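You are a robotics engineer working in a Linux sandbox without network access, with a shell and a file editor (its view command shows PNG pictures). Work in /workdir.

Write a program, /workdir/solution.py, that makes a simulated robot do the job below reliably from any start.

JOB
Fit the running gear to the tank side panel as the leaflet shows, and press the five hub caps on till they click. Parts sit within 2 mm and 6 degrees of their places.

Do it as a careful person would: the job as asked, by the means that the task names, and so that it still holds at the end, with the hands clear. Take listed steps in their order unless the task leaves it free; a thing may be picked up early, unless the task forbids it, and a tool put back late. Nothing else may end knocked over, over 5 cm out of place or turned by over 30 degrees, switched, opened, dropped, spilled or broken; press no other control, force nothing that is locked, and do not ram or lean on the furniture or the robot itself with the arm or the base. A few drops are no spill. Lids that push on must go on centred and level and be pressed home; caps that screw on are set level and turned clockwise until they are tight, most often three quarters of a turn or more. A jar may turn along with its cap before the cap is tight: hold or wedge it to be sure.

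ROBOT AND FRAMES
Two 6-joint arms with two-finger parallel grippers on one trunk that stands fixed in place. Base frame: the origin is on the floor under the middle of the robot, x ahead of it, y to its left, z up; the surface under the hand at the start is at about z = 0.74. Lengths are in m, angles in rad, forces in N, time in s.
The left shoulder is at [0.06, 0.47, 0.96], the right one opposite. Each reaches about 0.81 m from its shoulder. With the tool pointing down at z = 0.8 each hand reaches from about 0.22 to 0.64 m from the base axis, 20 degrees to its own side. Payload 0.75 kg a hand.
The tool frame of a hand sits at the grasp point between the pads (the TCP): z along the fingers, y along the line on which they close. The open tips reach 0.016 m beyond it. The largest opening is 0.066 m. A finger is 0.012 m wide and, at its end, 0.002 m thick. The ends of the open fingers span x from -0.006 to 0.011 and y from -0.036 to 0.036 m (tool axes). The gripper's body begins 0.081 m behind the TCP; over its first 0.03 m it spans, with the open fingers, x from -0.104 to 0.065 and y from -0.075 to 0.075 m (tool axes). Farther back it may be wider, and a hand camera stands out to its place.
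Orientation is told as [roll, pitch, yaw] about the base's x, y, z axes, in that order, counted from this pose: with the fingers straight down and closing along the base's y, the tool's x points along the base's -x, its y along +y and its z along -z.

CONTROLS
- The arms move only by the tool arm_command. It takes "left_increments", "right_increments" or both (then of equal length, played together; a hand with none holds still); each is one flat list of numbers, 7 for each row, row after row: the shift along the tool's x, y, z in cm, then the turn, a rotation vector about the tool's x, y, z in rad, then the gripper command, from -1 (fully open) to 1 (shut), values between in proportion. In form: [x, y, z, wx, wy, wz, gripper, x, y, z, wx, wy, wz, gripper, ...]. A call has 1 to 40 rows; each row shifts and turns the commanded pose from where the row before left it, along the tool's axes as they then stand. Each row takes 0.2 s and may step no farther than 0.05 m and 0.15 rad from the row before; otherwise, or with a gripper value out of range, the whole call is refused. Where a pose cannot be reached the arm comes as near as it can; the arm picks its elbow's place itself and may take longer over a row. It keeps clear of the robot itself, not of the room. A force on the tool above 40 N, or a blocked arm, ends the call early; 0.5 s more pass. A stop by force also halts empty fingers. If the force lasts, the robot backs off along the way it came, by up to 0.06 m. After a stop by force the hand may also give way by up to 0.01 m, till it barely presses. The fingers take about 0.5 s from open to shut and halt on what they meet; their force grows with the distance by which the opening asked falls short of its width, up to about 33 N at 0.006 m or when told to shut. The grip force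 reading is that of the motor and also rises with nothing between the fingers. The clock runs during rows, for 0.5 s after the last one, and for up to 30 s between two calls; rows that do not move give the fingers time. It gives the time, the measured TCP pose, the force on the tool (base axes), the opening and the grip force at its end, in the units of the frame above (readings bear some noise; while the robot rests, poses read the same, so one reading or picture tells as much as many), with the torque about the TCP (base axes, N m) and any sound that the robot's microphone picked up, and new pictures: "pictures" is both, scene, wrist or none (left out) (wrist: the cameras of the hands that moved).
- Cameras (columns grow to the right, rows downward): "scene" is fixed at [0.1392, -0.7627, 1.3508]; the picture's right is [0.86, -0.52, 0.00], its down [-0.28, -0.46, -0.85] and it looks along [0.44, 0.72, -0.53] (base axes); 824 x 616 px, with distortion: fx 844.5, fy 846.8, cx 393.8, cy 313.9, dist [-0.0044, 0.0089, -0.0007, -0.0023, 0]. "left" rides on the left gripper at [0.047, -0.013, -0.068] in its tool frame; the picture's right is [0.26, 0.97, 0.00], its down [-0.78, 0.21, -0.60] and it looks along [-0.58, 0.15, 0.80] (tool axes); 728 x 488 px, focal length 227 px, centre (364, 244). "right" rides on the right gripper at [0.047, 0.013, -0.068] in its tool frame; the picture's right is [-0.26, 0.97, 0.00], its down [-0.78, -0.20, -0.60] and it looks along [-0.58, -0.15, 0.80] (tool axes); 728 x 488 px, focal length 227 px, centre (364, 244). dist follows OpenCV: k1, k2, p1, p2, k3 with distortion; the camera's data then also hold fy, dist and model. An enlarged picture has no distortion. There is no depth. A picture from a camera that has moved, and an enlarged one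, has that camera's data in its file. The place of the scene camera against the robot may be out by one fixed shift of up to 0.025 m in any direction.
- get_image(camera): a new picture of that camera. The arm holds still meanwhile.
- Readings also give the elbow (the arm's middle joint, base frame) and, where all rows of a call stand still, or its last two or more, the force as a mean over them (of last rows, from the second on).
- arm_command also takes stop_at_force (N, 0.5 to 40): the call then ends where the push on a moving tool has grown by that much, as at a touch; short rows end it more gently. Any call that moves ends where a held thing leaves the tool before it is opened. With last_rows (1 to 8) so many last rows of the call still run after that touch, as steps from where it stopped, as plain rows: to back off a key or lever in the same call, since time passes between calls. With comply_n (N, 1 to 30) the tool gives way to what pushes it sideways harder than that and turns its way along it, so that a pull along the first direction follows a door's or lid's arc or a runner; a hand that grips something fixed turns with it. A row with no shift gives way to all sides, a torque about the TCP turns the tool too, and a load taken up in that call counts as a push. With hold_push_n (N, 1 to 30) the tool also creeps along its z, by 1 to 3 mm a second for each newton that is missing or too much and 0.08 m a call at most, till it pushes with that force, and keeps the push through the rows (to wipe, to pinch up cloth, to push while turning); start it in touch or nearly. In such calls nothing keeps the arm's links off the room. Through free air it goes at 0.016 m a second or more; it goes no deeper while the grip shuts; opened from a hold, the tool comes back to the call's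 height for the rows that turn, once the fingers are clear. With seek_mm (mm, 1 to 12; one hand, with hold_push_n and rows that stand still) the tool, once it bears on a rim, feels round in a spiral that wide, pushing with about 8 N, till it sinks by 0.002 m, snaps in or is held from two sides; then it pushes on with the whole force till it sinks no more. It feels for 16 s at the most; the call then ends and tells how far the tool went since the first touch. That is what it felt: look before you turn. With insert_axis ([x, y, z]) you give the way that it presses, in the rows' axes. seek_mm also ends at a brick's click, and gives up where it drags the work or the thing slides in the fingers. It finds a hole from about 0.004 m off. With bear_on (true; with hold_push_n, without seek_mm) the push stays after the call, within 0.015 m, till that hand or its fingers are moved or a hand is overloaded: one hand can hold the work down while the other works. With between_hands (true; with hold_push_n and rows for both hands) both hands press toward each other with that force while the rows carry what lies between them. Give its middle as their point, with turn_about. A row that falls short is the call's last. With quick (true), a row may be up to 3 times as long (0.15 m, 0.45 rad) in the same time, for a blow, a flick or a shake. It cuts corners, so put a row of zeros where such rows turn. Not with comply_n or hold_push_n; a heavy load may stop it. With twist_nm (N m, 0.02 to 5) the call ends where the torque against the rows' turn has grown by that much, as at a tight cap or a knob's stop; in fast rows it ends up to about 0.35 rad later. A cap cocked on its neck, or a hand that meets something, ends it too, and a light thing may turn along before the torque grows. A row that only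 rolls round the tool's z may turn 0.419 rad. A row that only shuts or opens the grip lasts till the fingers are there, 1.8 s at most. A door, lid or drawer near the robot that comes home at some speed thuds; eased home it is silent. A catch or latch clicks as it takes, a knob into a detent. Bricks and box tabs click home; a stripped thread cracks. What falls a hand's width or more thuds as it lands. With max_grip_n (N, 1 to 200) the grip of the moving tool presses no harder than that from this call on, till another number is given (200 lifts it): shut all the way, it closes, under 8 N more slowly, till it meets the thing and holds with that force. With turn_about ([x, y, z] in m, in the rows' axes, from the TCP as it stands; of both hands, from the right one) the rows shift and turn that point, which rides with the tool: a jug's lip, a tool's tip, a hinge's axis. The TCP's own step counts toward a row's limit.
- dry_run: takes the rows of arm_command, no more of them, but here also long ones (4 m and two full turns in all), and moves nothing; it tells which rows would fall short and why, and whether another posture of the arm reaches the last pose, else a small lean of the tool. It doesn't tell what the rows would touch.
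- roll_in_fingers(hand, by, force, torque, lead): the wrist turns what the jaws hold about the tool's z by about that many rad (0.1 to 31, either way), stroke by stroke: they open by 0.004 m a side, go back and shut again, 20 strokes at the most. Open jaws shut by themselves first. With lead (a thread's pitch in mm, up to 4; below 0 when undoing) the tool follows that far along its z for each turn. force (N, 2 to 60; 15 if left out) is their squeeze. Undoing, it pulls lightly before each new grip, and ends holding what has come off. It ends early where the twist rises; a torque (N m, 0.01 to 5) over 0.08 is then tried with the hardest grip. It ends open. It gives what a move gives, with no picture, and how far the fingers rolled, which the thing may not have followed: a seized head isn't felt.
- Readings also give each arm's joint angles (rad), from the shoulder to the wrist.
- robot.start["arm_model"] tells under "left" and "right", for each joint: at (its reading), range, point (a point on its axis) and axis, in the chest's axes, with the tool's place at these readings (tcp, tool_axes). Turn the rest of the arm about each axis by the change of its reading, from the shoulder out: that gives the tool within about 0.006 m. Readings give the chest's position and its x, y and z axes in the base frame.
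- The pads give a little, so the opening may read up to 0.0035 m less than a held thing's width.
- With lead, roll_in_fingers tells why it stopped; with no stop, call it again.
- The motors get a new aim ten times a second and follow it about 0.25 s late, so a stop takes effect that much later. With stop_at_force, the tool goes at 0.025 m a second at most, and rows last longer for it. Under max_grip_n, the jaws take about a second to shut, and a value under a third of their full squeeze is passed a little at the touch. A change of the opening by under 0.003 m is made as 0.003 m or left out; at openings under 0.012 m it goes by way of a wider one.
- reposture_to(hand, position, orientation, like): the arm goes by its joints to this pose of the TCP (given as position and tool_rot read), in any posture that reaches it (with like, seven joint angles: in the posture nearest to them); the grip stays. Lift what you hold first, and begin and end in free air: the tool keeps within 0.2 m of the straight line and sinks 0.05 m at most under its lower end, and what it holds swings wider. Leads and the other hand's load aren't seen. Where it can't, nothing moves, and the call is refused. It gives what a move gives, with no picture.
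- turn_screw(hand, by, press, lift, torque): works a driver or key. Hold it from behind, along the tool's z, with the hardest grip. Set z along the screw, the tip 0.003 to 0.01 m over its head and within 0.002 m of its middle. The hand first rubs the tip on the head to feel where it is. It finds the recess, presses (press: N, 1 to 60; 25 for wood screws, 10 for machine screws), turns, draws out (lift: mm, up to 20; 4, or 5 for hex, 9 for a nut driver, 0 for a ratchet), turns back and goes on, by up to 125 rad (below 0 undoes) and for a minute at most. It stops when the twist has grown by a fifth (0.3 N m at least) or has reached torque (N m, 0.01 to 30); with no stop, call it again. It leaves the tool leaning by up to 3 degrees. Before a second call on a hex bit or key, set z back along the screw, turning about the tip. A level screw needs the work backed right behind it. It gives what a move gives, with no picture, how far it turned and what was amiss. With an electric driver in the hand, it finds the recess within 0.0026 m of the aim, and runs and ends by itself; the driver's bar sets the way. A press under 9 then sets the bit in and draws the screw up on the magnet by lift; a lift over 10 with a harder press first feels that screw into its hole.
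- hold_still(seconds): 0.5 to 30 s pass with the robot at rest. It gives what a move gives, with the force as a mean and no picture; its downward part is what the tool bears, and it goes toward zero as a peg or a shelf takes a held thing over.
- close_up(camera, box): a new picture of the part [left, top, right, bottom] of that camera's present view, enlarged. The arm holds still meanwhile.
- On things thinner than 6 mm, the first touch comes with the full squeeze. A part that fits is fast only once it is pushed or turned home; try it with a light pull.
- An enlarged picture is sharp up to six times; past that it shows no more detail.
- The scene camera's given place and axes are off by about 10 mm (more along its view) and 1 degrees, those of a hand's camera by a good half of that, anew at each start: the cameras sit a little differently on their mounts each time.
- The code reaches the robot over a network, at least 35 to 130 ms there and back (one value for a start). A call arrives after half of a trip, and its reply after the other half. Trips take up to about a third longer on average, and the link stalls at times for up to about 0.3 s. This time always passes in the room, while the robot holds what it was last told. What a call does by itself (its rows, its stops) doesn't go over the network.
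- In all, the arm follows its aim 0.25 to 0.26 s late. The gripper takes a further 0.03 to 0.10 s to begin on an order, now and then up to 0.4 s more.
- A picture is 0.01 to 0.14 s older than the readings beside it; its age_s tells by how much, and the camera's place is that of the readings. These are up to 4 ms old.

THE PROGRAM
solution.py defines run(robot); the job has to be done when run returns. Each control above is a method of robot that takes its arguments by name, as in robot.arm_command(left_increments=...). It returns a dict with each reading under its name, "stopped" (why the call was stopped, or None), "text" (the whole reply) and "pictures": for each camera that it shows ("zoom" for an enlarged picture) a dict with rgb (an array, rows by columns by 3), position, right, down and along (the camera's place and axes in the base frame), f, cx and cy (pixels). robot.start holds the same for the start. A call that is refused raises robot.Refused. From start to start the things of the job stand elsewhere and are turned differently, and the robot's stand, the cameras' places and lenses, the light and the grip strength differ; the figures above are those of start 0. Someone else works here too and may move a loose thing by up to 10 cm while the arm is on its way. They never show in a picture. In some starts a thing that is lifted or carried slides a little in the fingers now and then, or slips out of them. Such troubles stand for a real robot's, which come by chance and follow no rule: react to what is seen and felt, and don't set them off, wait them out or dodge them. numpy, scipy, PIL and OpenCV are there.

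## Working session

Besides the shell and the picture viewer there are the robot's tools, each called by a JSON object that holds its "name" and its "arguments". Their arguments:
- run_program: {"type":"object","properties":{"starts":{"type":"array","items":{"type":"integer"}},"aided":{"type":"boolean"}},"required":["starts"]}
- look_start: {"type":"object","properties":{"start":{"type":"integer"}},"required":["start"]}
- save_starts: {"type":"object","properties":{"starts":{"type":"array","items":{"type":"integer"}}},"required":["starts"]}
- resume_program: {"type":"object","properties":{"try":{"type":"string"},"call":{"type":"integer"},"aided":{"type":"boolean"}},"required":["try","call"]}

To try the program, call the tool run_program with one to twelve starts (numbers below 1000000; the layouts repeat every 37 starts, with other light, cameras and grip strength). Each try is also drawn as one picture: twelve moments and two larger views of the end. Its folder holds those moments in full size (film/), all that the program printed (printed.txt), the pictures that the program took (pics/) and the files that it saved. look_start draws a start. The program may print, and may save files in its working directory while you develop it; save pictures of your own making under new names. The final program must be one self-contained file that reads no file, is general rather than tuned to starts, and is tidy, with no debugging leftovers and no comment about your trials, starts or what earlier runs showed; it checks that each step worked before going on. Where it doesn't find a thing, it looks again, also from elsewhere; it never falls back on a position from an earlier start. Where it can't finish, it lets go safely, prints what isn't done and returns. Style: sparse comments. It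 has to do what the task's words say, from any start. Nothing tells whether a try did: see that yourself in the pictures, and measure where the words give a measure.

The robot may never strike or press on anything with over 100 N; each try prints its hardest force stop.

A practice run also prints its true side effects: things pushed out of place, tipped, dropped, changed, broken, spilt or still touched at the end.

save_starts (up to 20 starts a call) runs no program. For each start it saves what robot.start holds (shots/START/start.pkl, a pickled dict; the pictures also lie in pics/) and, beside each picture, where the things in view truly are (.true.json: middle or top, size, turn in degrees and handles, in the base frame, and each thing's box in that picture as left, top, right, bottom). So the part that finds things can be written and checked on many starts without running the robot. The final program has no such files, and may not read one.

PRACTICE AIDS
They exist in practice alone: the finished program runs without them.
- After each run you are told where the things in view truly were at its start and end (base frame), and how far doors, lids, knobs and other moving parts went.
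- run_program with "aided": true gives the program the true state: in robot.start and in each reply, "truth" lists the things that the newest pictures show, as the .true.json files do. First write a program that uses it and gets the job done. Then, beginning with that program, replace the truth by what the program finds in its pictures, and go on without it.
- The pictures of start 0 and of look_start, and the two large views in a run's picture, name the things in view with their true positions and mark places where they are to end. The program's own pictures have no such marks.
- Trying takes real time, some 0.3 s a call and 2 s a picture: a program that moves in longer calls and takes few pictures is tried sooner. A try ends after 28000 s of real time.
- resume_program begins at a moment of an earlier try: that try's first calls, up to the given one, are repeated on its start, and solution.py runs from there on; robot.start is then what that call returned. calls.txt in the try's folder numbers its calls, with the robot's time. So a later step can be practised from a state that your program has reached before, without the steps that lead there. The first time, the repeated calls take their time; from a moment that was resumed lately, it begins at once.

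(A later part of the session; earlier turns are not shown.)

```bash
cd /workdir/dev/src; cat a_core.py b_grid.py
```

```text
"""Fits the running gear to the tank side panel and presses the hub caps on.

Everything is reckoned in the frame of the cutting mat, whose grid tells the hand cameras where they are.
"""
import collections
import functools
import itertools

import cv2
import numpy as np
from scipy import ndimage
from scipy.spatial.transform import Rotation

MM = 1e-3
UP = np.array([0.0, 0.0, 1.0])
TABLE_HEIGHT = 0.74
BOARD_THICKNESS = 0.008
BOARD_HALF = np.array([0.15, 0.40])
MAJOR, MINOR = 0.05, 0.01
MAT_COLOUR = np.array([66.0, 97, 133])


class Setback(Exception):
    """A step did not work out; it may be tried again. The place tells where a part was last known to be."""

    def __init__(self, why, place=None):
        super().__init__(why)
        self.place = place


# ---------------------------------------------------------------- geometry

def norm(v):
    return np.linalg.norm(v, axis=-1)


def unit(v):
    return v / np.maximum(norm(v), 1e-12)[..., None]


def expm(v):
    return Rotation.from_rotvec(v).as_matrix()


def logm(R):
    return Rotation.from_matrix(R).as_rotvec()


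def orthonormal(columns):
    u, _, vt = np.linalg.svd(np.array(columns, float).T)
    return u @ vt


def pose(R=np.eye(3), p=(0, 0, 0)):
    T = np.zeros(np.broadcast_shapes(np.shape(R)[:-2], np.shape(p)[:-1]) + (4, 4))
    T[..., :3, :3], T[..., :3, 3], T[..., 3, 3] = R, p, 1
    return T


def turn(axis, angle):
    """Pose turned about the x, y or z axis (0, 1, 2)."""
    i, j = (axis + 1) % 3, (axis + 2) % 3
    T = np.tile(np.eye(4), np.shape(angle) + (1, 1))
    T[..., i, i] = T[..., j, j] = np.cos(angle)
    T[..., j, i] = np.sin(angle)
    T[..., i, j] = -T[..., j, i]
    return T


def apply(T, points):
    return points @ np.swapaxes(T[..., :3, :3], -1, -2) + (T[..., None, :3, 3] if T.ndim > 2 else T[:3, 3])


def shifted(T, by):
    return pose(p=by) @ T


def difference(A, B):
    """Shift and turn that lead from pose A to pose B."""
    return np.concatenate([B[..., :3, 3] - A[..., :3, 3], logm(B[..., :3, :3] @ np.swapaxes(A[..., :3, :3], -1, -2))], -1)


def swing(a, b):
    """Smallest rotation that takes direction a to direction b."""
    across = np.cross(a, b)
    return expm(unit(across + [1e-12, 0, 0]) * np.arctan2(norm(across), a @ b))


def angle_between(a, b):
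    return np.arccos(np.clip((a * b).sum(-1), -1, 1))


def leaning(azimuth, lean):
    """Tool pointing down, its fingers leaning out toward the azimuth."""
    return turn(2, azimuth) @ turn(1, np.pi - np.asarray(lean))


class Chain:
    """Waist, shoulder, elbow and a spherical wrist; all angles are zero with the arm straight up."""
    USED = [0, 1, 3, 4, 5, 6]
    AXES = [2, 1, 1, 2, 1, 2]

    def __init__(self, model, chest):
        points = np.array(model['point'])[self.USED] + chest
        tcp = pose(orthonormal(model['tool_axes']), np.array(model['tcp']) + chest)
        self.shoulder = points[1]
        self.links = norm(np.diff([points[1], points[2], points[4], tcp[:3, 3]], axis=0))
        home = self.solve(tcp)
        self.sign = np.sign((self.joints(home)[2] * np.array(model['axis'])[self.USED]).sum(1))
        self.zero = home - self.sign * np.array(model['at'])[self.USED]

    def from_readings(self, angles):
        return self.zero + self.sign * np.array(angles)[self.USED]

    def joints(self, q):
        """Tool pose, and each joint's place and axis."""
        upper, fore, hand = self.links
        T, places, axes = pose(p=self.shoulder), [], []
        for j, (axis, link) in enumerate(zip(self.AXES, (0, upper, fore, 0, 0, hand))):
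            T = T @ turn(axis, q[..., j])
            places.append(T[..., :3, 3])
            axes.append(T[..., :3, axis])
            T = T @ pose(p=(0, 0, link))
        return T, np.stack(places, -2), np.stack(axes, -2)

    def tool(self, q):
        return self.joints(q)[0]

    def solve(self, T):
        upper, fore, hand = self.links
        w = T[..., :3, 3] - hand * T[..., :3, 2] - self.shoulder
        waist = np.arctan2(w[..., 1], w[..., 0])
        elbow = np.arccos(np.clip(((w * w).sum(-1) - upper ** 2 - fore ** 2) / (2 * upper * fore), -1, 1))
        lift = np.arctan2(norm(w[..., :2]), w[..., 2]) - np.arctan2(fore * np.sin(elbow), upper + fore * np.cos(elbow))
        M = turn(1, -lift - elbow) @ turn(2, -waist) @ T
        return np.stack([waist, lift, elbow, np.arctan2(M[..., 1, 2], M[..., 0, 2]),
                         np.arccos(np.clip(M[..., 2, 2], -1, 1)), np.arctan2(M[..., 2, 1], -M[..., 2, 0])], -1)

    def torques(self, q, point, force):
        _, places, axes = self.joints(q)
        return (np.cross(point[..., None, :] - places, force) * axes).sum(-1)

    def load(self, q):
        """How much of the arm's own weight bears on each joint."""
        T, places, _ = self.joints(q)
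        ends = [places[..., 1, :], places[..., 2, :], places[..., 4, :], T[..., :3, 3]]
        return sum(self.torques(q, (a + b) / 2, -UP) * (np.arange(6) < count)
                   for a, b, count in zip(ends, ends[1:], (2, 3, 6)))


# ---------------------------------------------------------------- cameras and the mat's grid

class View:
    """A picture with the pose of its camera."""

    def __init__(self, picture, T, white=None):
        self.rgb, self.f, self.T = picture['rgb'], picture['f'], T
        self.centre = np.array([picture['cx'], picture['cy']]) - 0.5
        self.size = np.array(self.rgb.shape[1::-1])
        self.fixed = False
        self.hidden = np.pad(np.zeros(self.size[::-1] - 8, np.uint8), 4, constant_values=255)
        self.smooth = cv2.GaussianBlur(self.rgb.astype(np.float32), (0, 0), 0.8)
        self.blurred = {}
        if white is None:
            mat = self.smooth[blue_mask(self.rgb)]
            white = np.median(mat, 0) if len(mat) > 500 else MAT_COLOUR
        self.white = white

    @property
    def eye(self):
        return self.T[:3, 3]

    def depth(self, points):
        return (points - self.eye) @ self.T[:3, 2]

    def pixels(self, points):
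        q = (points - self.eye) @ self.T[:3, :3]
        return q[..., :2] / np.maximum(q[..., 2:], 1e-4) * self.f + self.centre

    def rays(self, uv):
        return np.concatenate([(uv - self.centre) / self.f, np.ones(uv.shape[:-1] + (1,))], -1)

    def shows(self, uv):
        return sample(self.hidden, uv, 255) == 0

    def hues(self):
        """Redness, blueness and brightness, with the mat for a white card."""
        red, green, blue = np.moveaxis(np.log((self.smooth + 4) / np.float32(self.white + 4)), -1, 0)
        return red - green, blue - green, green

    def tones(self, sigma):
        """The blurred picture on a log scale; a fourth channel tells how olive green it is."""
        if sigma not in self.blurred:
            warm, cool, _ = self.hues
            olive = np.clip((-0.38 - cool) / 0.2, 0, 1) * np.clip((0.48 - warm) / 0.12, 0, 1)
            tones = cv2.GaussianBlur(np.dstack([self.rgb, olive]), (0, 0), sigma)
            tones[..., :3] = np.log(tones[..., :3] + 20)
            self.blurred[sigma] = tones
        return self.blurred[sigma]


def sample(image, uv, outside=0):
    flat = np.clip(uv, -1e4, 1e4).astype(np.float32).reshape(-1, uv.shape[-2], 2)
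    values = cv2.remap(image, flat, None, cv2.INTER_LINEAR, borderValue=(outside,) * 4)
    return values.reshape(uv.shape[:-1] + image.shape[2:])


def blue_mask(rgb):
    r, g, b = cv2.split(cv2.GaussianBlur(rgb, (0, 0), 1.2).astype(np.float32))
    return (b > 1.25 * r + 6) & (b > 1.08 * g) & (g > 1.12 * r) & (b > 45)


def grid_marks(view):
    """Points on the mat's light lines: their rays, the planes through their lines, and their strengths."""
    mat = cv2.morphologyEx(blue_mask(view.rgb).astype(np.uint8), cv2.MORPH_CLOSE, np.ones((3, 3), np.uint8))
    mat = cv2.erode(mat, np.ones((9, 9), np.uint8), borderValue=0) > 0
    grey = np.log(view.rgb.astype(np.float32) @ np.float32([0.5, 0.4, 0.1]) + 8)
    gx, gy, xx, xy, yy = (ndimage.gaussian_filter(grey, 1.2, order=order)
                          for order in ((0, 1), (1, 0), (0, 2), (1, 1), (2, 0)))
    power = np.maximum(np.hypot((xx - yy) / 2, xy) - (xx + yy) / 2, 0) * mat
    angle = np.arctan2(cv2.GaussianBlur(-2 * power * xy, (0, 0), 3), cv2.GaussianBlur(power * (yy - xx), (0, 0), 3)) / 2
    nx, ny = np.cos(angle), np.sin(angle)
    bend = -(xx * nx * nx + 2 * xy * nx * ny + yy * ny * ny)
    offset = (gx * nx + gy * ny) / np.maximum(bend, 1e-6)
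    y, x = np.nonzero(mat & (bend > 0.003) & (np.abs(offset) * np.maximum(np.abs(nx), np.abs(ny)) <= 0.55))
    if len(x) < 150:
        return None
    best = np.argsort(-bend[y, x])[:7000]
    at = y[best], x[best]
    rays = view.rays(np.c_[at[1] + nx[at] * offset[at], at[0] + ny[at] * offset[at]])
    planes = unit(np.cross(rays, np.c_[-ny[at], nx[at], 0 * nx[at]]))
    return rays, planes, np.minimum(bend[at] / np.percentile(bend[at], 90), 1.3)


def sort_marks(marks, R):
    """Keeps the marks that run along a grid direction and tells the axis that each lies across."""
    rays, planes, strength = marks
    tilt = np.abs(planes @ R.T)[:, :2]
    good = (tilt.min(1) < 0.12) & (unit(rays) @ R[2] < -0.2)
    return rays[good], tilt.argmax(1)[good], strength[good]


def level_on_grid(marks, R):
    _, planes, strength = marks
    for scale in (0.15, 0.1, 0.07, 0.05, 0.04, 0.03, 0.03, 0.02, 0.02):
        normals = planes @ R.T
        along = np.eye(3)[np.abs(normals[:, :2]).argmin(1)]
        error, J = (normals * along).sum(1), np.cross(normals, along)
        JW = J.T * (strength / (1 + (error / scale) ** 2)) ** 2
        R = expm(-np.linalg.solve(JW @ J + 1e-3 * np.eye(3), JW @ error)) @ R
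    return R


def place_on_grid(marks, R, guess):
    """The camera's place that suits the grid's spacing and lies nearest to the guess."""
    rays, across, strength = sort_marks(marks, R)
    d = rays @ R.T
    slope = d[np.arange(len(d)), across] / -d[:, 2]
    weight = strength ** 2 / (1 + (norm(d[:, :2]) / d[:, 2] / 2) ** 4)
    step = MAJOR / 100
    comb = sum(share * np.exp(-0.5 * (off_line(np.arange(100) * step, period) / max(0.8 * MM, 0.006 * guess[2])) ** 2)
               for period, share in ((MAJOR, 1), (MINOR, 0.3)))
    comb = np.conj(np.fft.rfft(comb - comb.mean()))
    best = (-np.inf, guess)
    for height in np.arange(max(guess[2] - 0.03, 0.015), guess[2] + 0.03, 0.003 * guess[2]):
        score, place = 0, np.r_[guess[:2], height]
        for axis in (0, 1):
            mine = across == axis
            counts = np.bincount(np.rint((guess[axis] + height * slope[mine]) / step).astype(int) % 100, weight[mine], 100)
            match = np.fft.irfft(np.fft.rfft(counts) * comb, 100)
            score += match.max() / np.sqrt(counts.sum() + 1e-9)
            place[axis] -= off_line(match.argmax() * step, MAJOR)
        best = max(best, (score, place), key=lambda pair: pair[0])
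    return best[1]


def off_line(x, period):
    return (x + period / 2) % period - period / 2


def fit_grid(marks, f, guess):
    """Refines a camera pose. Gives None unless the marks then lie on the grid, the strongest on its major lines."""
    rays, across, strength = sort_marks(marks, guess[:3, :3])
    if min((across == 0).sum(), (across == 1).sum()) < 40:
        return None
    rows, T = np.arange(len(rays)), guess
    prior = np.diag(np.repeat([0.05 / MM, 10.0], 3) ** 2)
    for period, scale in [(MAJOR, s) for s in (6, 4, 3, 2, 1.5, 1)] + [(MINOR, s) for s in (1, 0.7, 0.5, 0.4, 0.4)]:
        d = rays @ T[:3, :3].T
        reach = -T[2, 3] / d[:, 2]
        G = np.eye(3)[across]
        G[:, 2] = -d[rows, across] / d[:, 2]
        pixel = norm((G @ T[:3, :3])[:, :2]) * reach / f
        error = off_line((T[:3, 3] + d * reach[:, None])[rows, across], period) / pixel
        J = np.c_[G, np.cross(d, G) * reach[:, None]] / pixel[:, None]
        JW = J.T * (strength ** (2 if period == MAJOR else 1) / (1 + (error / scale) ** 2) ** 2 * (period / pixel > 4 * scale))
        step = -np.linalg.solve(JW @ J + prior, JW @ error + prior @ difference(guess, T))
        T = pose(expm(step[3:]) @ T[:3, :3], T[:3, 3] + step[:3])
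    near = np.abs(error) < 0.8
    line = np.rint((T[:3, 3] + d * reach[:, None])[rows, across] / MINOR) % 5
    for axis in (0, 1):
        mine = across == axis
        weights = [strength[mine & near & (line == i)] for i in range(5)]
        if np.argmax([w.sum() / (len(w) + 10) for w in weights]) or np.average(near[mine], weights=strength[mine] ** 2) < 0.85:
            return None
    return T


def localise(view, doubt):
    """Corrects the view's pose by the grid; the doubt is how far off its place may be."""
    marks, guess = grid_marks(view), view.T
    if marks is None:
        return

    def starts():
        yield guess
        yield pose(guess[:3, :3], place_on_grid(marks, guess[:3, :3], guess[:3, 3]))
        for nudge in [(0, 0, 0), (0, 0, 0.12), (0, 0, -0.12), *itertools.product((0.08, -0.08), (0.08, -0.08), (0,))]:
            R = level_on_grid(marks, expm(nudge) @ guess[:3, :3])
            yield pose(R, place_on_grid(marks, R, guess[:3, 3]))

    for start in starts():
        T = fit_grid(marks, view.f, start)
        if T is None:
            continue
        T[:2, 3] = guess[:2, 3] + off_line(T[:2, 3] - guess[:2, 3], MAJOR)
        if norm(T[:3, 3] - guess[:3, 3]) < doubt and norm(difference(guess, T)[3:]) < 6 * doubt:
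            view.T, view.fixed = T, True
            return
```

```bash
cd /workdir/dev/src; cat c_shapes.py d_find.py
```

```text
# ---------------------------------------------------------------- shapes, and fitting them to edges in pictures

class Round:
    """A body of revolution, in mm.

    Each ring is (radius, height, slopes of the two faces that meet there, weight). A wall is given by the radius and
    height at its two ends. Walls, and rings of negative weight, show only where they form the silhouette.
    """

    def __init__(self, name, radius, height, rings, walls):
        self.name, self.radius, self.height = name, radius * MM, height * MM
        samples = []
        for r, z, low, high, weight in rings:
            count = 48 if r > 5 else 24
            samples += [(r * MM, z * MM, np.radians(low), np.radians(high), (i + 0.5) * 2 * np.pi / count, 0, weight)
                        for i in range(count)]
        for (r0, z0, r1, z1), side in itertools.product(walls, (1, -1)):
            slope = np.arctan2(r0 - r1, z1 - z0)
            count = 2 * int(np.clip(np.hypot(r1 - r0, z1 - z0) / 2, 2, 8))
            samples += [(r * MM, z * MM, slope, slope, 0, side, 1) for r, z in np.linspace((r0, z0), (r1, z1), count + 2)[1:-1]]
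        *self.samples, weights = np.array(samples).T
        self.weights, self.crease = np.abs(weights), weights > 0

    def outline(self, foot, axis, eye):
        """Edge points, their directions and whether they show, for many poses at once."""
        r, z, low, high, angle, side = self.samples
        rise = ((eye - foot) * axis).sum(1, keepdims=True)
        out = eye - foot - rise * axis + 1e-9
        far = norm(out)[:, None]
        axes = np.stack([out / far, np.cross(axis, out / far), axis], 1)
        grazing = (r - np.tan(low * np.abs(side)) * (rise - z)) / far
        angle = np.where(side == 0, angle, side * np.arccos(np.clip(grazing, -1, 1)))
        cos, sin = np.cos(angle), np.sin(angle)
        lower, upper = (np.cos(s) * (far * cos - r) + np.sin(s) * (rise - z) > 0 for s in (low, high))
        points = foot[:, None] + np.stack([r * cos, r * sin, z + 0 * cos], -1) @ axes
        along = np.where((side == 0)[:, None], np.stack([-sin, cos, 0 * cos], -1),
                         np.stack([-np.sin(low) * cos, -np.sin(low) * sin, np.cos(low) + 0 * cos], -1)) @ axes
        return points, along, np.where(side == 0, (lower ^ upper) | (lower & self.crease), np.abs(grazing) < 0.9)


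def wheel(name, radius, height, face, groove):
    rings = [(r, height, 90, 90, 1) for r in (4.5, 8.0, *face, radius - 0.75)]
    rings += [(radius, height - 0.8, 0, 45, 1), (radius, 0.8, 0, 0, 0.5)] + [(radius, z, 0, 0, 0.5) for z in groove]
    return Round(name, radius, height, rings, [(radius, 0.8, radius, groove[0]), (radius, groove[1], radius, height - 0.8)])


COVER = Round('final drive cover', 17, 10, [(4.5, 10, 90, 90, 1), (16.85, 9.85, 0, 90, 1), (17, 0.3, 0, 0, 1)], [(17, 0.3, 17, 9.7)])
DRIVE = wheel('drive wheel', 20, 20, (16.0, 17.0), (7.4, 12.6))
IDLER = wheel('idler wheel', 15.5, 20, (12.5,), (7.4, 12.6))
RUBBER = wheel('rubber-tyred wheel', 26, 22, (20.5, 21.5), (8.2, 13.8))
STEEL = wheel('steel-rimmed wheel', 25, 22, (21.6, 22.7), (8.2, 13.8))
CAP = Round('hub cap', 8, 12.4,
            [(8, 9.4, 0, 44, 1), (6.1, 11.4, 44, 76, -1), (8, 6.6, 0, 0, 0.3), (7.9, 0.2, -90, 0, 1), (2.5, 0, -90, -90, 1)],
            [(8, 0.2, 8, 9.4), (8, 9.4, 6.1, 11.4), (6.1, 11.4, 2, 12.4)])
AXLE = Round('axle', 3, 37, [(3, 31.2, 0, 90, 1), (2, 36, 0, 45, 0.5), (1, 37, 45, 90, 1)], [(3, 10, 3, 31), (2, 32, 2, 36)])
DRIVE_PIN = Round('drive pin', 3, 34, [(2.8, 33.5, 0, 60, 1)], [(3, 6, 3, 33)])
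IDLER_PIN = Round('idler pin', 3, 32, [(2.8, 31.5, 0, 60, 1), (8, 11, 0, 90, 0.5)], [(3, 12, 3, 31)])


class Part:
    def __init__(self, kind, foot, axis=UP):
        self.kind, self.foot, self.axis = kind, np.array(foot, float), np.array(axis, float)

    @property
    def middle(self):
        return self.foot + self.axis * self.kind.height / 2

    @property
    def tilt(self):
        return angle_between(self.axis, UP)

    @property
    def lowest(self):
        return self.middle[2] - self.kind.height / 2 * abs(self.axis[2]) - self.kind.radius * np.sin(self.tilt)

    def moved(self, T):
        return Part(self.kind, apply(T, self.foot), T[:3, :3] @ self.axis)

    def raised(self, by):
        return Part(self.kind, self.foot + by * UP, self.axis)

    def become(self, other):
        self.kind, self.foot, self.axis = other.kind, other.foot, other.axis

    def rim(self):
        angle = np.arange(16) * np.pi / 8
        ring = self.foot + self.kind.radius * np.c_[np.cos(angle), np.sin(angle), 0 * angle] @ swing(UP, self.axis).T
        return np.r_[ring, ring + self.kind.height * self.axis]

    def distance(self, points):
        d = points - self.middle
        along = d @ self.axis
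        return outside(np.sqrt(np.maximum((d * d).sum(-1) - along ** 2, 0)) - self.kind.radius,
                       np.abs(along) - self.kind.height / 2)


Fit = collections.namedtuple('Fit', 'part score share')


def outside(*gaps):
    """Distance from a solid, given how far a point lies beyond each of its faces."""
    gaps = np.array(gaps)
    return np.sqrt((np.maximum(gaps, 0) ** 2).sum(0)) + np.minimum(gaps.max(0), 0)


OPENING = 0.066
TIP = 0.016
# tool z, the finger's two sides in tool x, its thickness
FINGER = np.array([(16, -1.5, 8.5, 2), (-28, -17, 18, 22), (-46, -24, 34, 30), (-81, -22, 24, 30)]) * MM


def finger_points(opening, side, levels):
    back, front, thick = (np.interp(-levels, -FINGER[:, 0], column) for column in FINGER.T[1:])
    return np.concatenate([np.c_[x, side * (opening / 2 + y), levels]
                           for x in (back, (back + front) / 2, front) for y in (0 * thick, thick)])


def hand_points(opening, camera):
    """Points on a hand, and the room that each should have."""
    levels = np.array([16, 10, 3, -5, -15, -26, -38, -50, -65]) * MM
    fingers = np.concatenate([finger_points(opening, side, levels) for side in (1, -1)])
    rail = list(itertools.product((-0.03, 0.03), np.linspace(-0.075, 0.075, 7), (-0.081,)))
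    housing = [(x, y, z) for x, z in ((-0.118, -0.123), (-0.106, -0.097), (-0.085, -0.106), (-0.06, -0.117))
               for y in (-0.03, -0.01, 0.01, 0.03)]
    body = np.r_[rail, housing]
    points = np.r_[fingers, body, [camera + (0.009, 0, -0.013), (0, 0, -0.14), (0, 0, -0.2)]]
    return points, np.r_[0.5 * MM + 0.08 * (TIP - fingers[:, 2]), np.full(len(body), 8 * MM), 0.016, 0.05, 0.05]


def candidates(start, x):
    """Poses near a start: x holds shifts of the middle, then how far the axis tips about y and toward y."""
    forward = unit(np.cross(start.axis, (1e-4, 1, 0)))
    axis = unit(start.axis + x[:, 3:] @ np.array([forward, np.cross(start.axis, forward)]))
    return start.middle + x[:, :3] - axis * start.kind.height / 2, axis


def traced(view, kind, foot, axis):
    points, along, facing = kind.outline(foot, axis, view.eye)
    uv = view.pixels(points)
    return uv, unit(view.pixels(points + 1e-4 * along) - uv)[..., ::-1] * (1, -1), kind.weights * (facing & view.shows(uv))


def olive_contrast(view, uv, sigma):
    """How much greener it is inside than outside the convex hull of each set of points."""
    outward = turn(2, np.arange(48) * np.pi / 24)[:, :2, 0].astype(np.float32)
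    corners = np.take_along_axis(uv, (outward @ np.swapaxes(np.float32(uv), 1, 2)).argmax(2)[..., None], 1)
    sides = np.roll(corners, -1, 1) - corners
    middle, step = corners + sides / 2, sigma * unit(sides)[..., ::-1] * (1, -1)
    inside, beyond = (sample(view.tones(sigma), middle + way * step)[..., 3] for way in (-1, 1))
    length = norm(sides) * view.shows(middle)
    return ((inside - beyond) * length).sum(1) / np.maximum(length.sum(1), 0.5 * norm(sides).sum(1))


def edge_score(views, kind, foot, axis, blur):
    """How well each pose's outline lies on edges. The caps are dark, so their colour has to help."""
    total = 0
    for view in views:
        sigma = 2 ** (np.rint(2 * np.log2(max(blur * view.f / view.depth(foot[0]), 0.7))) / 2)
        uv, normal, weight = traced(view, kind, foot, axis)
        step = sample(view.tones(sigma), uv + sigma * normal) - sample(view.tones(sigma), uv - sigma * normal)
        step = norm((step[..., :3] * (weight > 0)[..., None]).reshape(len(foot), -1, 2, 3).mean(2))
        total = total + ((step / (step + 0.35) - 0.2) * weight.reshape(len(foot), -1, 2).mean(2)).sum(1) / kind.weights.sum()
        if kind is CAP:
            total = total + 0.15 * olive_contrast(view, uv, sigma)
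    return total


def search(views, start, doubt, rng):
    """Finds the pose whose outline lies best on edges, narrowing a cloud of guesses."""
    mean, cover = np.zeros(5), np.diag(doubt ** 2)
    for blur in np.array([1.0, 1.0, 0.7, 0.7, 0.5, 0.5, 0.35, 0.35, 0.25]) * MM:
        x = np.r_[mean[None], mean + rng.standard_normal((149, 5)) @ np.linalg.cholesky(cover).T]
        score = edge_score(views, start.kind, *candidates(start, x), blur) - 0.002 * ((x / doubt) ** 2).sum(1)
        best = x[np.argsort(-score)[:16]]
        mean, cover = best[:6].mean(0), 0.25 * cover + 1.1 * np.cov(best.T)
    return mean


def polish(views, start, doubt, x):
    """Pulls the outline onto the nearest edges; also tells what share of it has found one."""
    offsets = np.arange(-6, 6.1, 0.5)
    nudge = np.array([1e-5, 1e-5, 1e-5, 1e-3, 1e-3])
    for window in (2.5, 2.0, 1.5, 1.2, 1.0):
        A, b, found, seen = np.diag(doubt ** -2.0), -x / doubt ** 2, 0, 1e-9
        for view in views:
            uv, normal, weight = traced(view, start.kind, *candidates(start, x + np.r_[np.zeros((1, 5)), np.diag(nudge)]))
            n, weight = normal[0], weight[0]
            line = uv[0, :, None] + offsets[:, None] * n[:, None]
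            colours = sum(sample(view.smooth, line + aside * n[:, None, ::-1] * (1, -1)) for aside in (-1.5, 0, 1.5)) / 3
            slope = norm(colours[:, 2:] - colours[:, :-2])
            rows = np.arange(len(slope))
            peaks = (slope[:, 1:-1] >= slope[:, :-2]) & (slope[:, 1:-1] > slope[:, 2:])
            i = 1 + np.argmax(peaks * np.sqrt(slope[:, 1:-1]) * np.exp(-0.5 * (offsets[2:-2] / window) ** 2), 1)
            before, peak, after = slope[rows, i - 1], slope[rows, i], slope[rows, i + 1]
            error = offsets[i + 1] + 0.25 * (after - before) / np.maximum(2 * peak - before - after, 1e-3)
            firm = peak ** 2 / (peak ** 2 + 9) * peaks[rows, i - 1]
            J = (((uv[1:] - uv[0]) * n).sum(-1) / nudge[:, None]).T
            JW = J.T * (0.3 * weight * firm / (1 + (1.5 * error / window) ** 2) ** 2)
            A, b = A + JW @ J, b + JW @ error
            found, seen = found + (weight * firm * (np.abs(error) < 1.2)).sum(), seen + weight.sum()
        x = x + np.linalg.solve(A, b)
    return x, found / max(seen, 0.25 * start.kind.weights.sum())


def fit(views, starts, doubt, tries=2):
    """The best pose near any of the starts, with its score and the share of its outline that the pictures bear out."""
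    rng, results = np.random.default_rng(0), []
    for start in starts:
        for x in [np.zeros(5)] + [search(views, start, doubt, rng) for _ in range(tries)]:
            x, share = polish(views, start, doubt, x)
            foot, axis = candidates(start, x[None])
            score = edge_score(views, start.kind, foot, axis, 0.2 * MM)[0] - 0.002 * ((x / doubt) ** 2).sum()
            results.append(Fit(Part(start.kind, foot[0], axis[0]), score + 0.1 * share, share))
    return max(results, key=lambda result: result.score)


def doubt_of(shift, tip):
    return np.r_[np.broadcast_to(shift, 3) * MM, np.broadcast_to(tip, 2)]


def hide(view, points, margin):
    uv = view.pixels(points[view.depth(points) > 0.004])
    if len(uv) > 2:
        hull = cv2.convexHull(np.clip(uv, -2e4, 2e4).astype(np.int32))
        cv2.fillConvexPoly(view.hidden, hull, 255)
        cv2.polylines(view.hidden, [hull], True, 255, max(1, int(2 * margin * view.f / 0.09)))


# ---------------------------------------------------------------- finding things by their colours

UNSEEN, BLUE, WOOD, GREEN, RED, GREY, DARK, OTHER = range(8)
CELL = 1.5 * MM
CHART = np.stack(np.meshgrid(np.arange(-0.24, 0.33, CELL), np.arange(-0.52, 0.52, CELL), (0.0,), indexing='ij'), -1)[:, :, 0]

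# rings on each part's face: inner and outer radius in mm, their colours, the share that is expected to have them
MARKINGS = {
    RUBBER: [(6, 19, [GREEN], 0.9), (22.5, 25.5, [GREY, DARK], 0.7)],
    STEEL: [(6, 23, [GREY], 0.85), (32, 36, [BLUE, WOOD, GREEN], 0.8)],
    DRIVE: [(6, 14, [GREEN], 0.9), (17, 19.5, [GREY], 0.7), (25, 28, [BLUE, WOOD], 0.6)],
    COVER: [(6, 15, [RED], 0.9)],
    IDLER: [(6, 14, [GREEN], 0.95), (18.5, 22, [BLUE, WOOD], 0.6)],
    CAP: [(0, 6, [GREEN], 0.9), (12, 15, [BLUE, WOOD, GREY, DARK], 0.85)],
}
GREEN_WHEELS = RUBBER, DRIVE, IDLER

# the side panel in its own frame, in mm: the plate's outline and the pins, from the drive end on
PLATE = np.array([(8, 189), (20.5, 177), (20.5, -177), (8, -189), (-20.5, -150), (-20.5, 165)]) * MM
PINS = [(DRIVE_PIN, 4.5, 168.7), *((AXLE, -19.5, y) for y in (116.4, 62.3, 8.2, -56.2, -112.4)), (IDLER_PIN, 4.5, -168.7)]
SWING_ARM = np.array([(-7, 1), (1, 7), (21, -17), (13, -25)]) * MM
LEAFLET_HALF = 0.21


def colours(view):
    warm, cool, bright = view.hues
    yellowish = cool < -0.51
    rules = [(view.hidden > 0, UNSEEN), (cool < -1.05, OTHER), (warm > 0.85, RED), (cool > -0.17, BLUE),
             (yellowish & (warm < 0.42) & (view.smooth[..., 0] < 215), GREEN), (yellowish & (bright > -0.9), WOOD), (bright < -0.35, DARK)]
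    return np.select(*zip(*rules), GREY).astype(np.uint8)


def colours_at(view, labels, points, reach=0.42):
    uv = np.clip(view.pixels(points), -1e4, 1e4).astype(np.float32)
    sight = view.eye - points
    clear = (view.depth(points) > 0.02) & (norm(sight) < np.minimum(reach, 2.2 * sight[..., 2]))
    return cv2.remap(labels, uv, None, cv2.INTER_NEAREST) * clear


def evidence(views, points, wanted, reach=0.42):
    """Between -1 and 1: whether the views show this colour at the points."""
    seen = np.array([colours_at(view, colours(view), points, reach) for view in views])
    return ((2 * (seen == wanted).sum(0) - (seen != UNSEEN).sum(0)) / ((seen != UNSEEN).sum(0) + 0.3)).astype(np.float32)


def find_board(views):
    """The middle of the board, which is a crossing of major grid lines, or None if that is not plain yet."""
    points = np.stack(np.meshgrid(np.arange(0.005, 1, 0.01), np.arange(-0.895, 0.9, 0.01), (0.0,), indexing='ij'), -1)[:, :, 0]
    squares = evidence(views, points, BLUE, 0.55).reshape(20, 5, 36, 5).mean((1, 3))
    scores = cv2.matchTemplate(squares, np.ones(np.rint(2 * BOARD_HALF / MAJOR).astype(int), np.float32), cv2.TM_CCORR)
    second, best = np.sort(scores.ravel())[-2:]
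    corner = np.array(np.unravel_index(scores.argmax(), scores.shape)) * MAJOR - (0, 0.9)
    say('board', corner + BOARD_HALF, best, second)  #D
    return np.r_[corner + BOARD_HALF, 0] if best > 15 and best > second + 1.5 else None


def locate(chart, patches, angles):
    """Lays a pattern of weighted polygons over the chart; gives how well and in what pose it matches best."""
    best = (-np.inf, None)
    for angle in angles:
        corners = [polygon @ turn(2, angle)[:2, :2].T / CELL for polygon, _ in patches]
        half = np.abs(np.concatenate(corners)).max(0).astype(int) + 1
        pattern = np.zeros(2 * half + 1, np.float32)
        for polygon, (_, weight) in zip(corners, patches):
            cv2.fillPoly(pattern, [np.rint(16 * (polygon + half)[:, ::-1]).astype(np.int32)], weight, shift=4)
        scores = cv2.filter2D(chart, -1, pattern / np.abs(pattern).sum(), borderType=cv2.BORDER_CONSTANT)
        if scores.max() > best[0]:
            best = scores.max(), shifted(turn(2, angle), CHART.reshape(-1, 3)[scores.argmax()]), angle
    return best


def rectangle(x0, x1, y):
    return np.array([(x0, -y), (x1, -y), (x1, y), (x0, y)])


def find_panel(views):
    chart = evidence(views, CHART + 0.004 * UP, GREEN)
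    patches = [(rectangle(-0.035, 0.035, 0.2), -1), (PLATE, 1)]
    patches += [(SWING_ARM + np.array([x, y]) * MM, -1) for kind, x, y in PINS if kind is AXLE]
    angle = locate(chart, patches, np.radians(np.arange(0, 360, 3.0)))[2]
    score, frame, _ = locate(chart, patches, angle + np.radians(np.arange(-2, 2.1, 0.25)))
    say('panel', score, frame[:3, 3] * 1e3, np.degrees(_))  #D
    return frame if score > 0.45 else None


def find_leaflet(views):
    """The middle of the leaflet's foot, with x pointing behind it."""
    chart = evidence(views, CHART - BOARD_THICKNESS * UP, GREY) * (CHART[..., 0] > BOARD_HALF[0] - 0.03).astype(np.float32)
    patches = [(rectangle(-0.015, 0.015, LEAFLET_HALF + 0.025), -1), (rectangle(0, 0.015, LEAFLET_HALF), 1)]
    score, frame, _ = locate(chart, patches, np.radians(np.arange(-30, 30.1, 1.5)))
    say('leaflet', score, frame[:3, 3] * 1e3, np.degrees(_))  #D
    return frame if score > 0.35 else None


def floor_at(point):
    return 0.0 if np.all(np.abs(point[:2]) < BOARD_HALF) else -BOARD_THICKNESS


def spot_parts(view, least):
    """The loose parts that a view seems to show, each with a score; all are taken to be upright."""
    labels, found = colours(view), []
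    spread = norm(np.moveaxis(np.mgrid[-25:26, -25:26], 0, -1)) * CELL / MM
    for kind, rings in MARKINGS.items():
        face = CHART + (kind.height - 4 * MM) * UP
        chart, score = colours_at(view, labels, face), 1
        for i, (inner, outer, wanted, expected) in enumerate(rings):
            ring = np.float32((spread >= inner) & (spread <= outer))
            shown, right = (cv2.filter2D(np.float32(mask), -1, ring / ring.sum()) for mask in (chart > 0, np.isin(chart, wanted)))
            share = right / np.maximum(shown, 0.6 if i else 0.9)
            score = score * np.minimum(share / expected, 0.9 + 0.1 * share)
        score = cv2.GaussianBlur(score, (0, 0), 1)
        for at in zip(*np.nonzero((score > least) & (score == ndimage.maximum_filter(score, 15)))):
            sight = face[at] - view.eye
            top = view.eye + sight * (floor_at(face[at]) + kind.height - 1 * MM - view.eye[2]) / sight[2]
            found.append((float(score[at]), Part(kind, np.r_[top[:2], floor_at(top)])))
    kept = []
    for score, part in sorted(found, key=lambda pair: -pair[0] - 8 * pair[1].kind.radius):
        if not any(overlap(part, other, 6 * MM) for _, other in kept):
            kept.append((score, part))
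    return kept


def overlap(a, b, margin=0.0):
    return norm((a.middle - b.middle)[:2]) < max(a.kind.radius, b.kind.radius) + margin


def lying(spot, kind, eye, tilts, floor):
    """Ways in which a part may lie, tilted by these angles in degrees, so that it shows where the spot does."""
    sight, parts = spot.foot + spot.kind.height * UP - eye, []
    for tilt in np.radians(tilts):
        for heading in np.arange(8 if np.sin(tilt) > 0.01 else 1) * np.pi / 4:
            part = Part(kind, np.zeros(3), (turn(2, heading) @ turn(1, tilt))[:3, 2])
            part = part.raised(floor - part.lowest)
            top = part.middle + kind.height / 2 * (part.axis if kind is not CAP and tilt < 1 else UP)
            parts.append(part.moved(pose(p=eye + sight * (top[2] - eye[2]) / sight[2] - top)))
    return parts


def identify(zooms, spot):
    """What truly lies at a spot that the colours have pointed out in the last of the pictures, and how."""
    kinds = GREEN_WHEELS if spot.kind in GREEN_WHEELS else [spot.kind]
    floor = min(floor_at(point) for point in spot.rim() * 1.02)
    fits = []
    for tilts in ((0, 180, 40, 90), (20, 65, 135)) if spot.kind is CAP else ((0,), (18,), (45, 90)):
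        for kind in kinds:
            starts = lying(spot, kind, zooms[-1].eye, tilts, spot.foot[2] if tilts == (0,) else floor)
            fits.append(fit(zooms, starts, doubt_of((2.5, 2.5, 4), 0.15), 1 if len(starts) > 1 else 3))
            say('   ', kind.name[:6], tilts, '%.3f %.2f tilt %.0f' % (fits[-1].score, fits[-1].share, np.degrees(fits[-1].part.tilt)))  #D
        best = max(fits, key=lambda found: found.score)
        if best.share > 0.72:
            break
    return best


def at_rest(part):
    """Sets a part exactly upright if it is nearly so and has level ground under it."""
    floor = floor_at(part.middle)
    if part.tilt < (0.17 if part.kind is CAP else 0.08) and abs(part.foot[2] - floor) < 2.5 * MM:
        return Part(part.kind, np.r_[part.middle[:2], floor])
    return part
```

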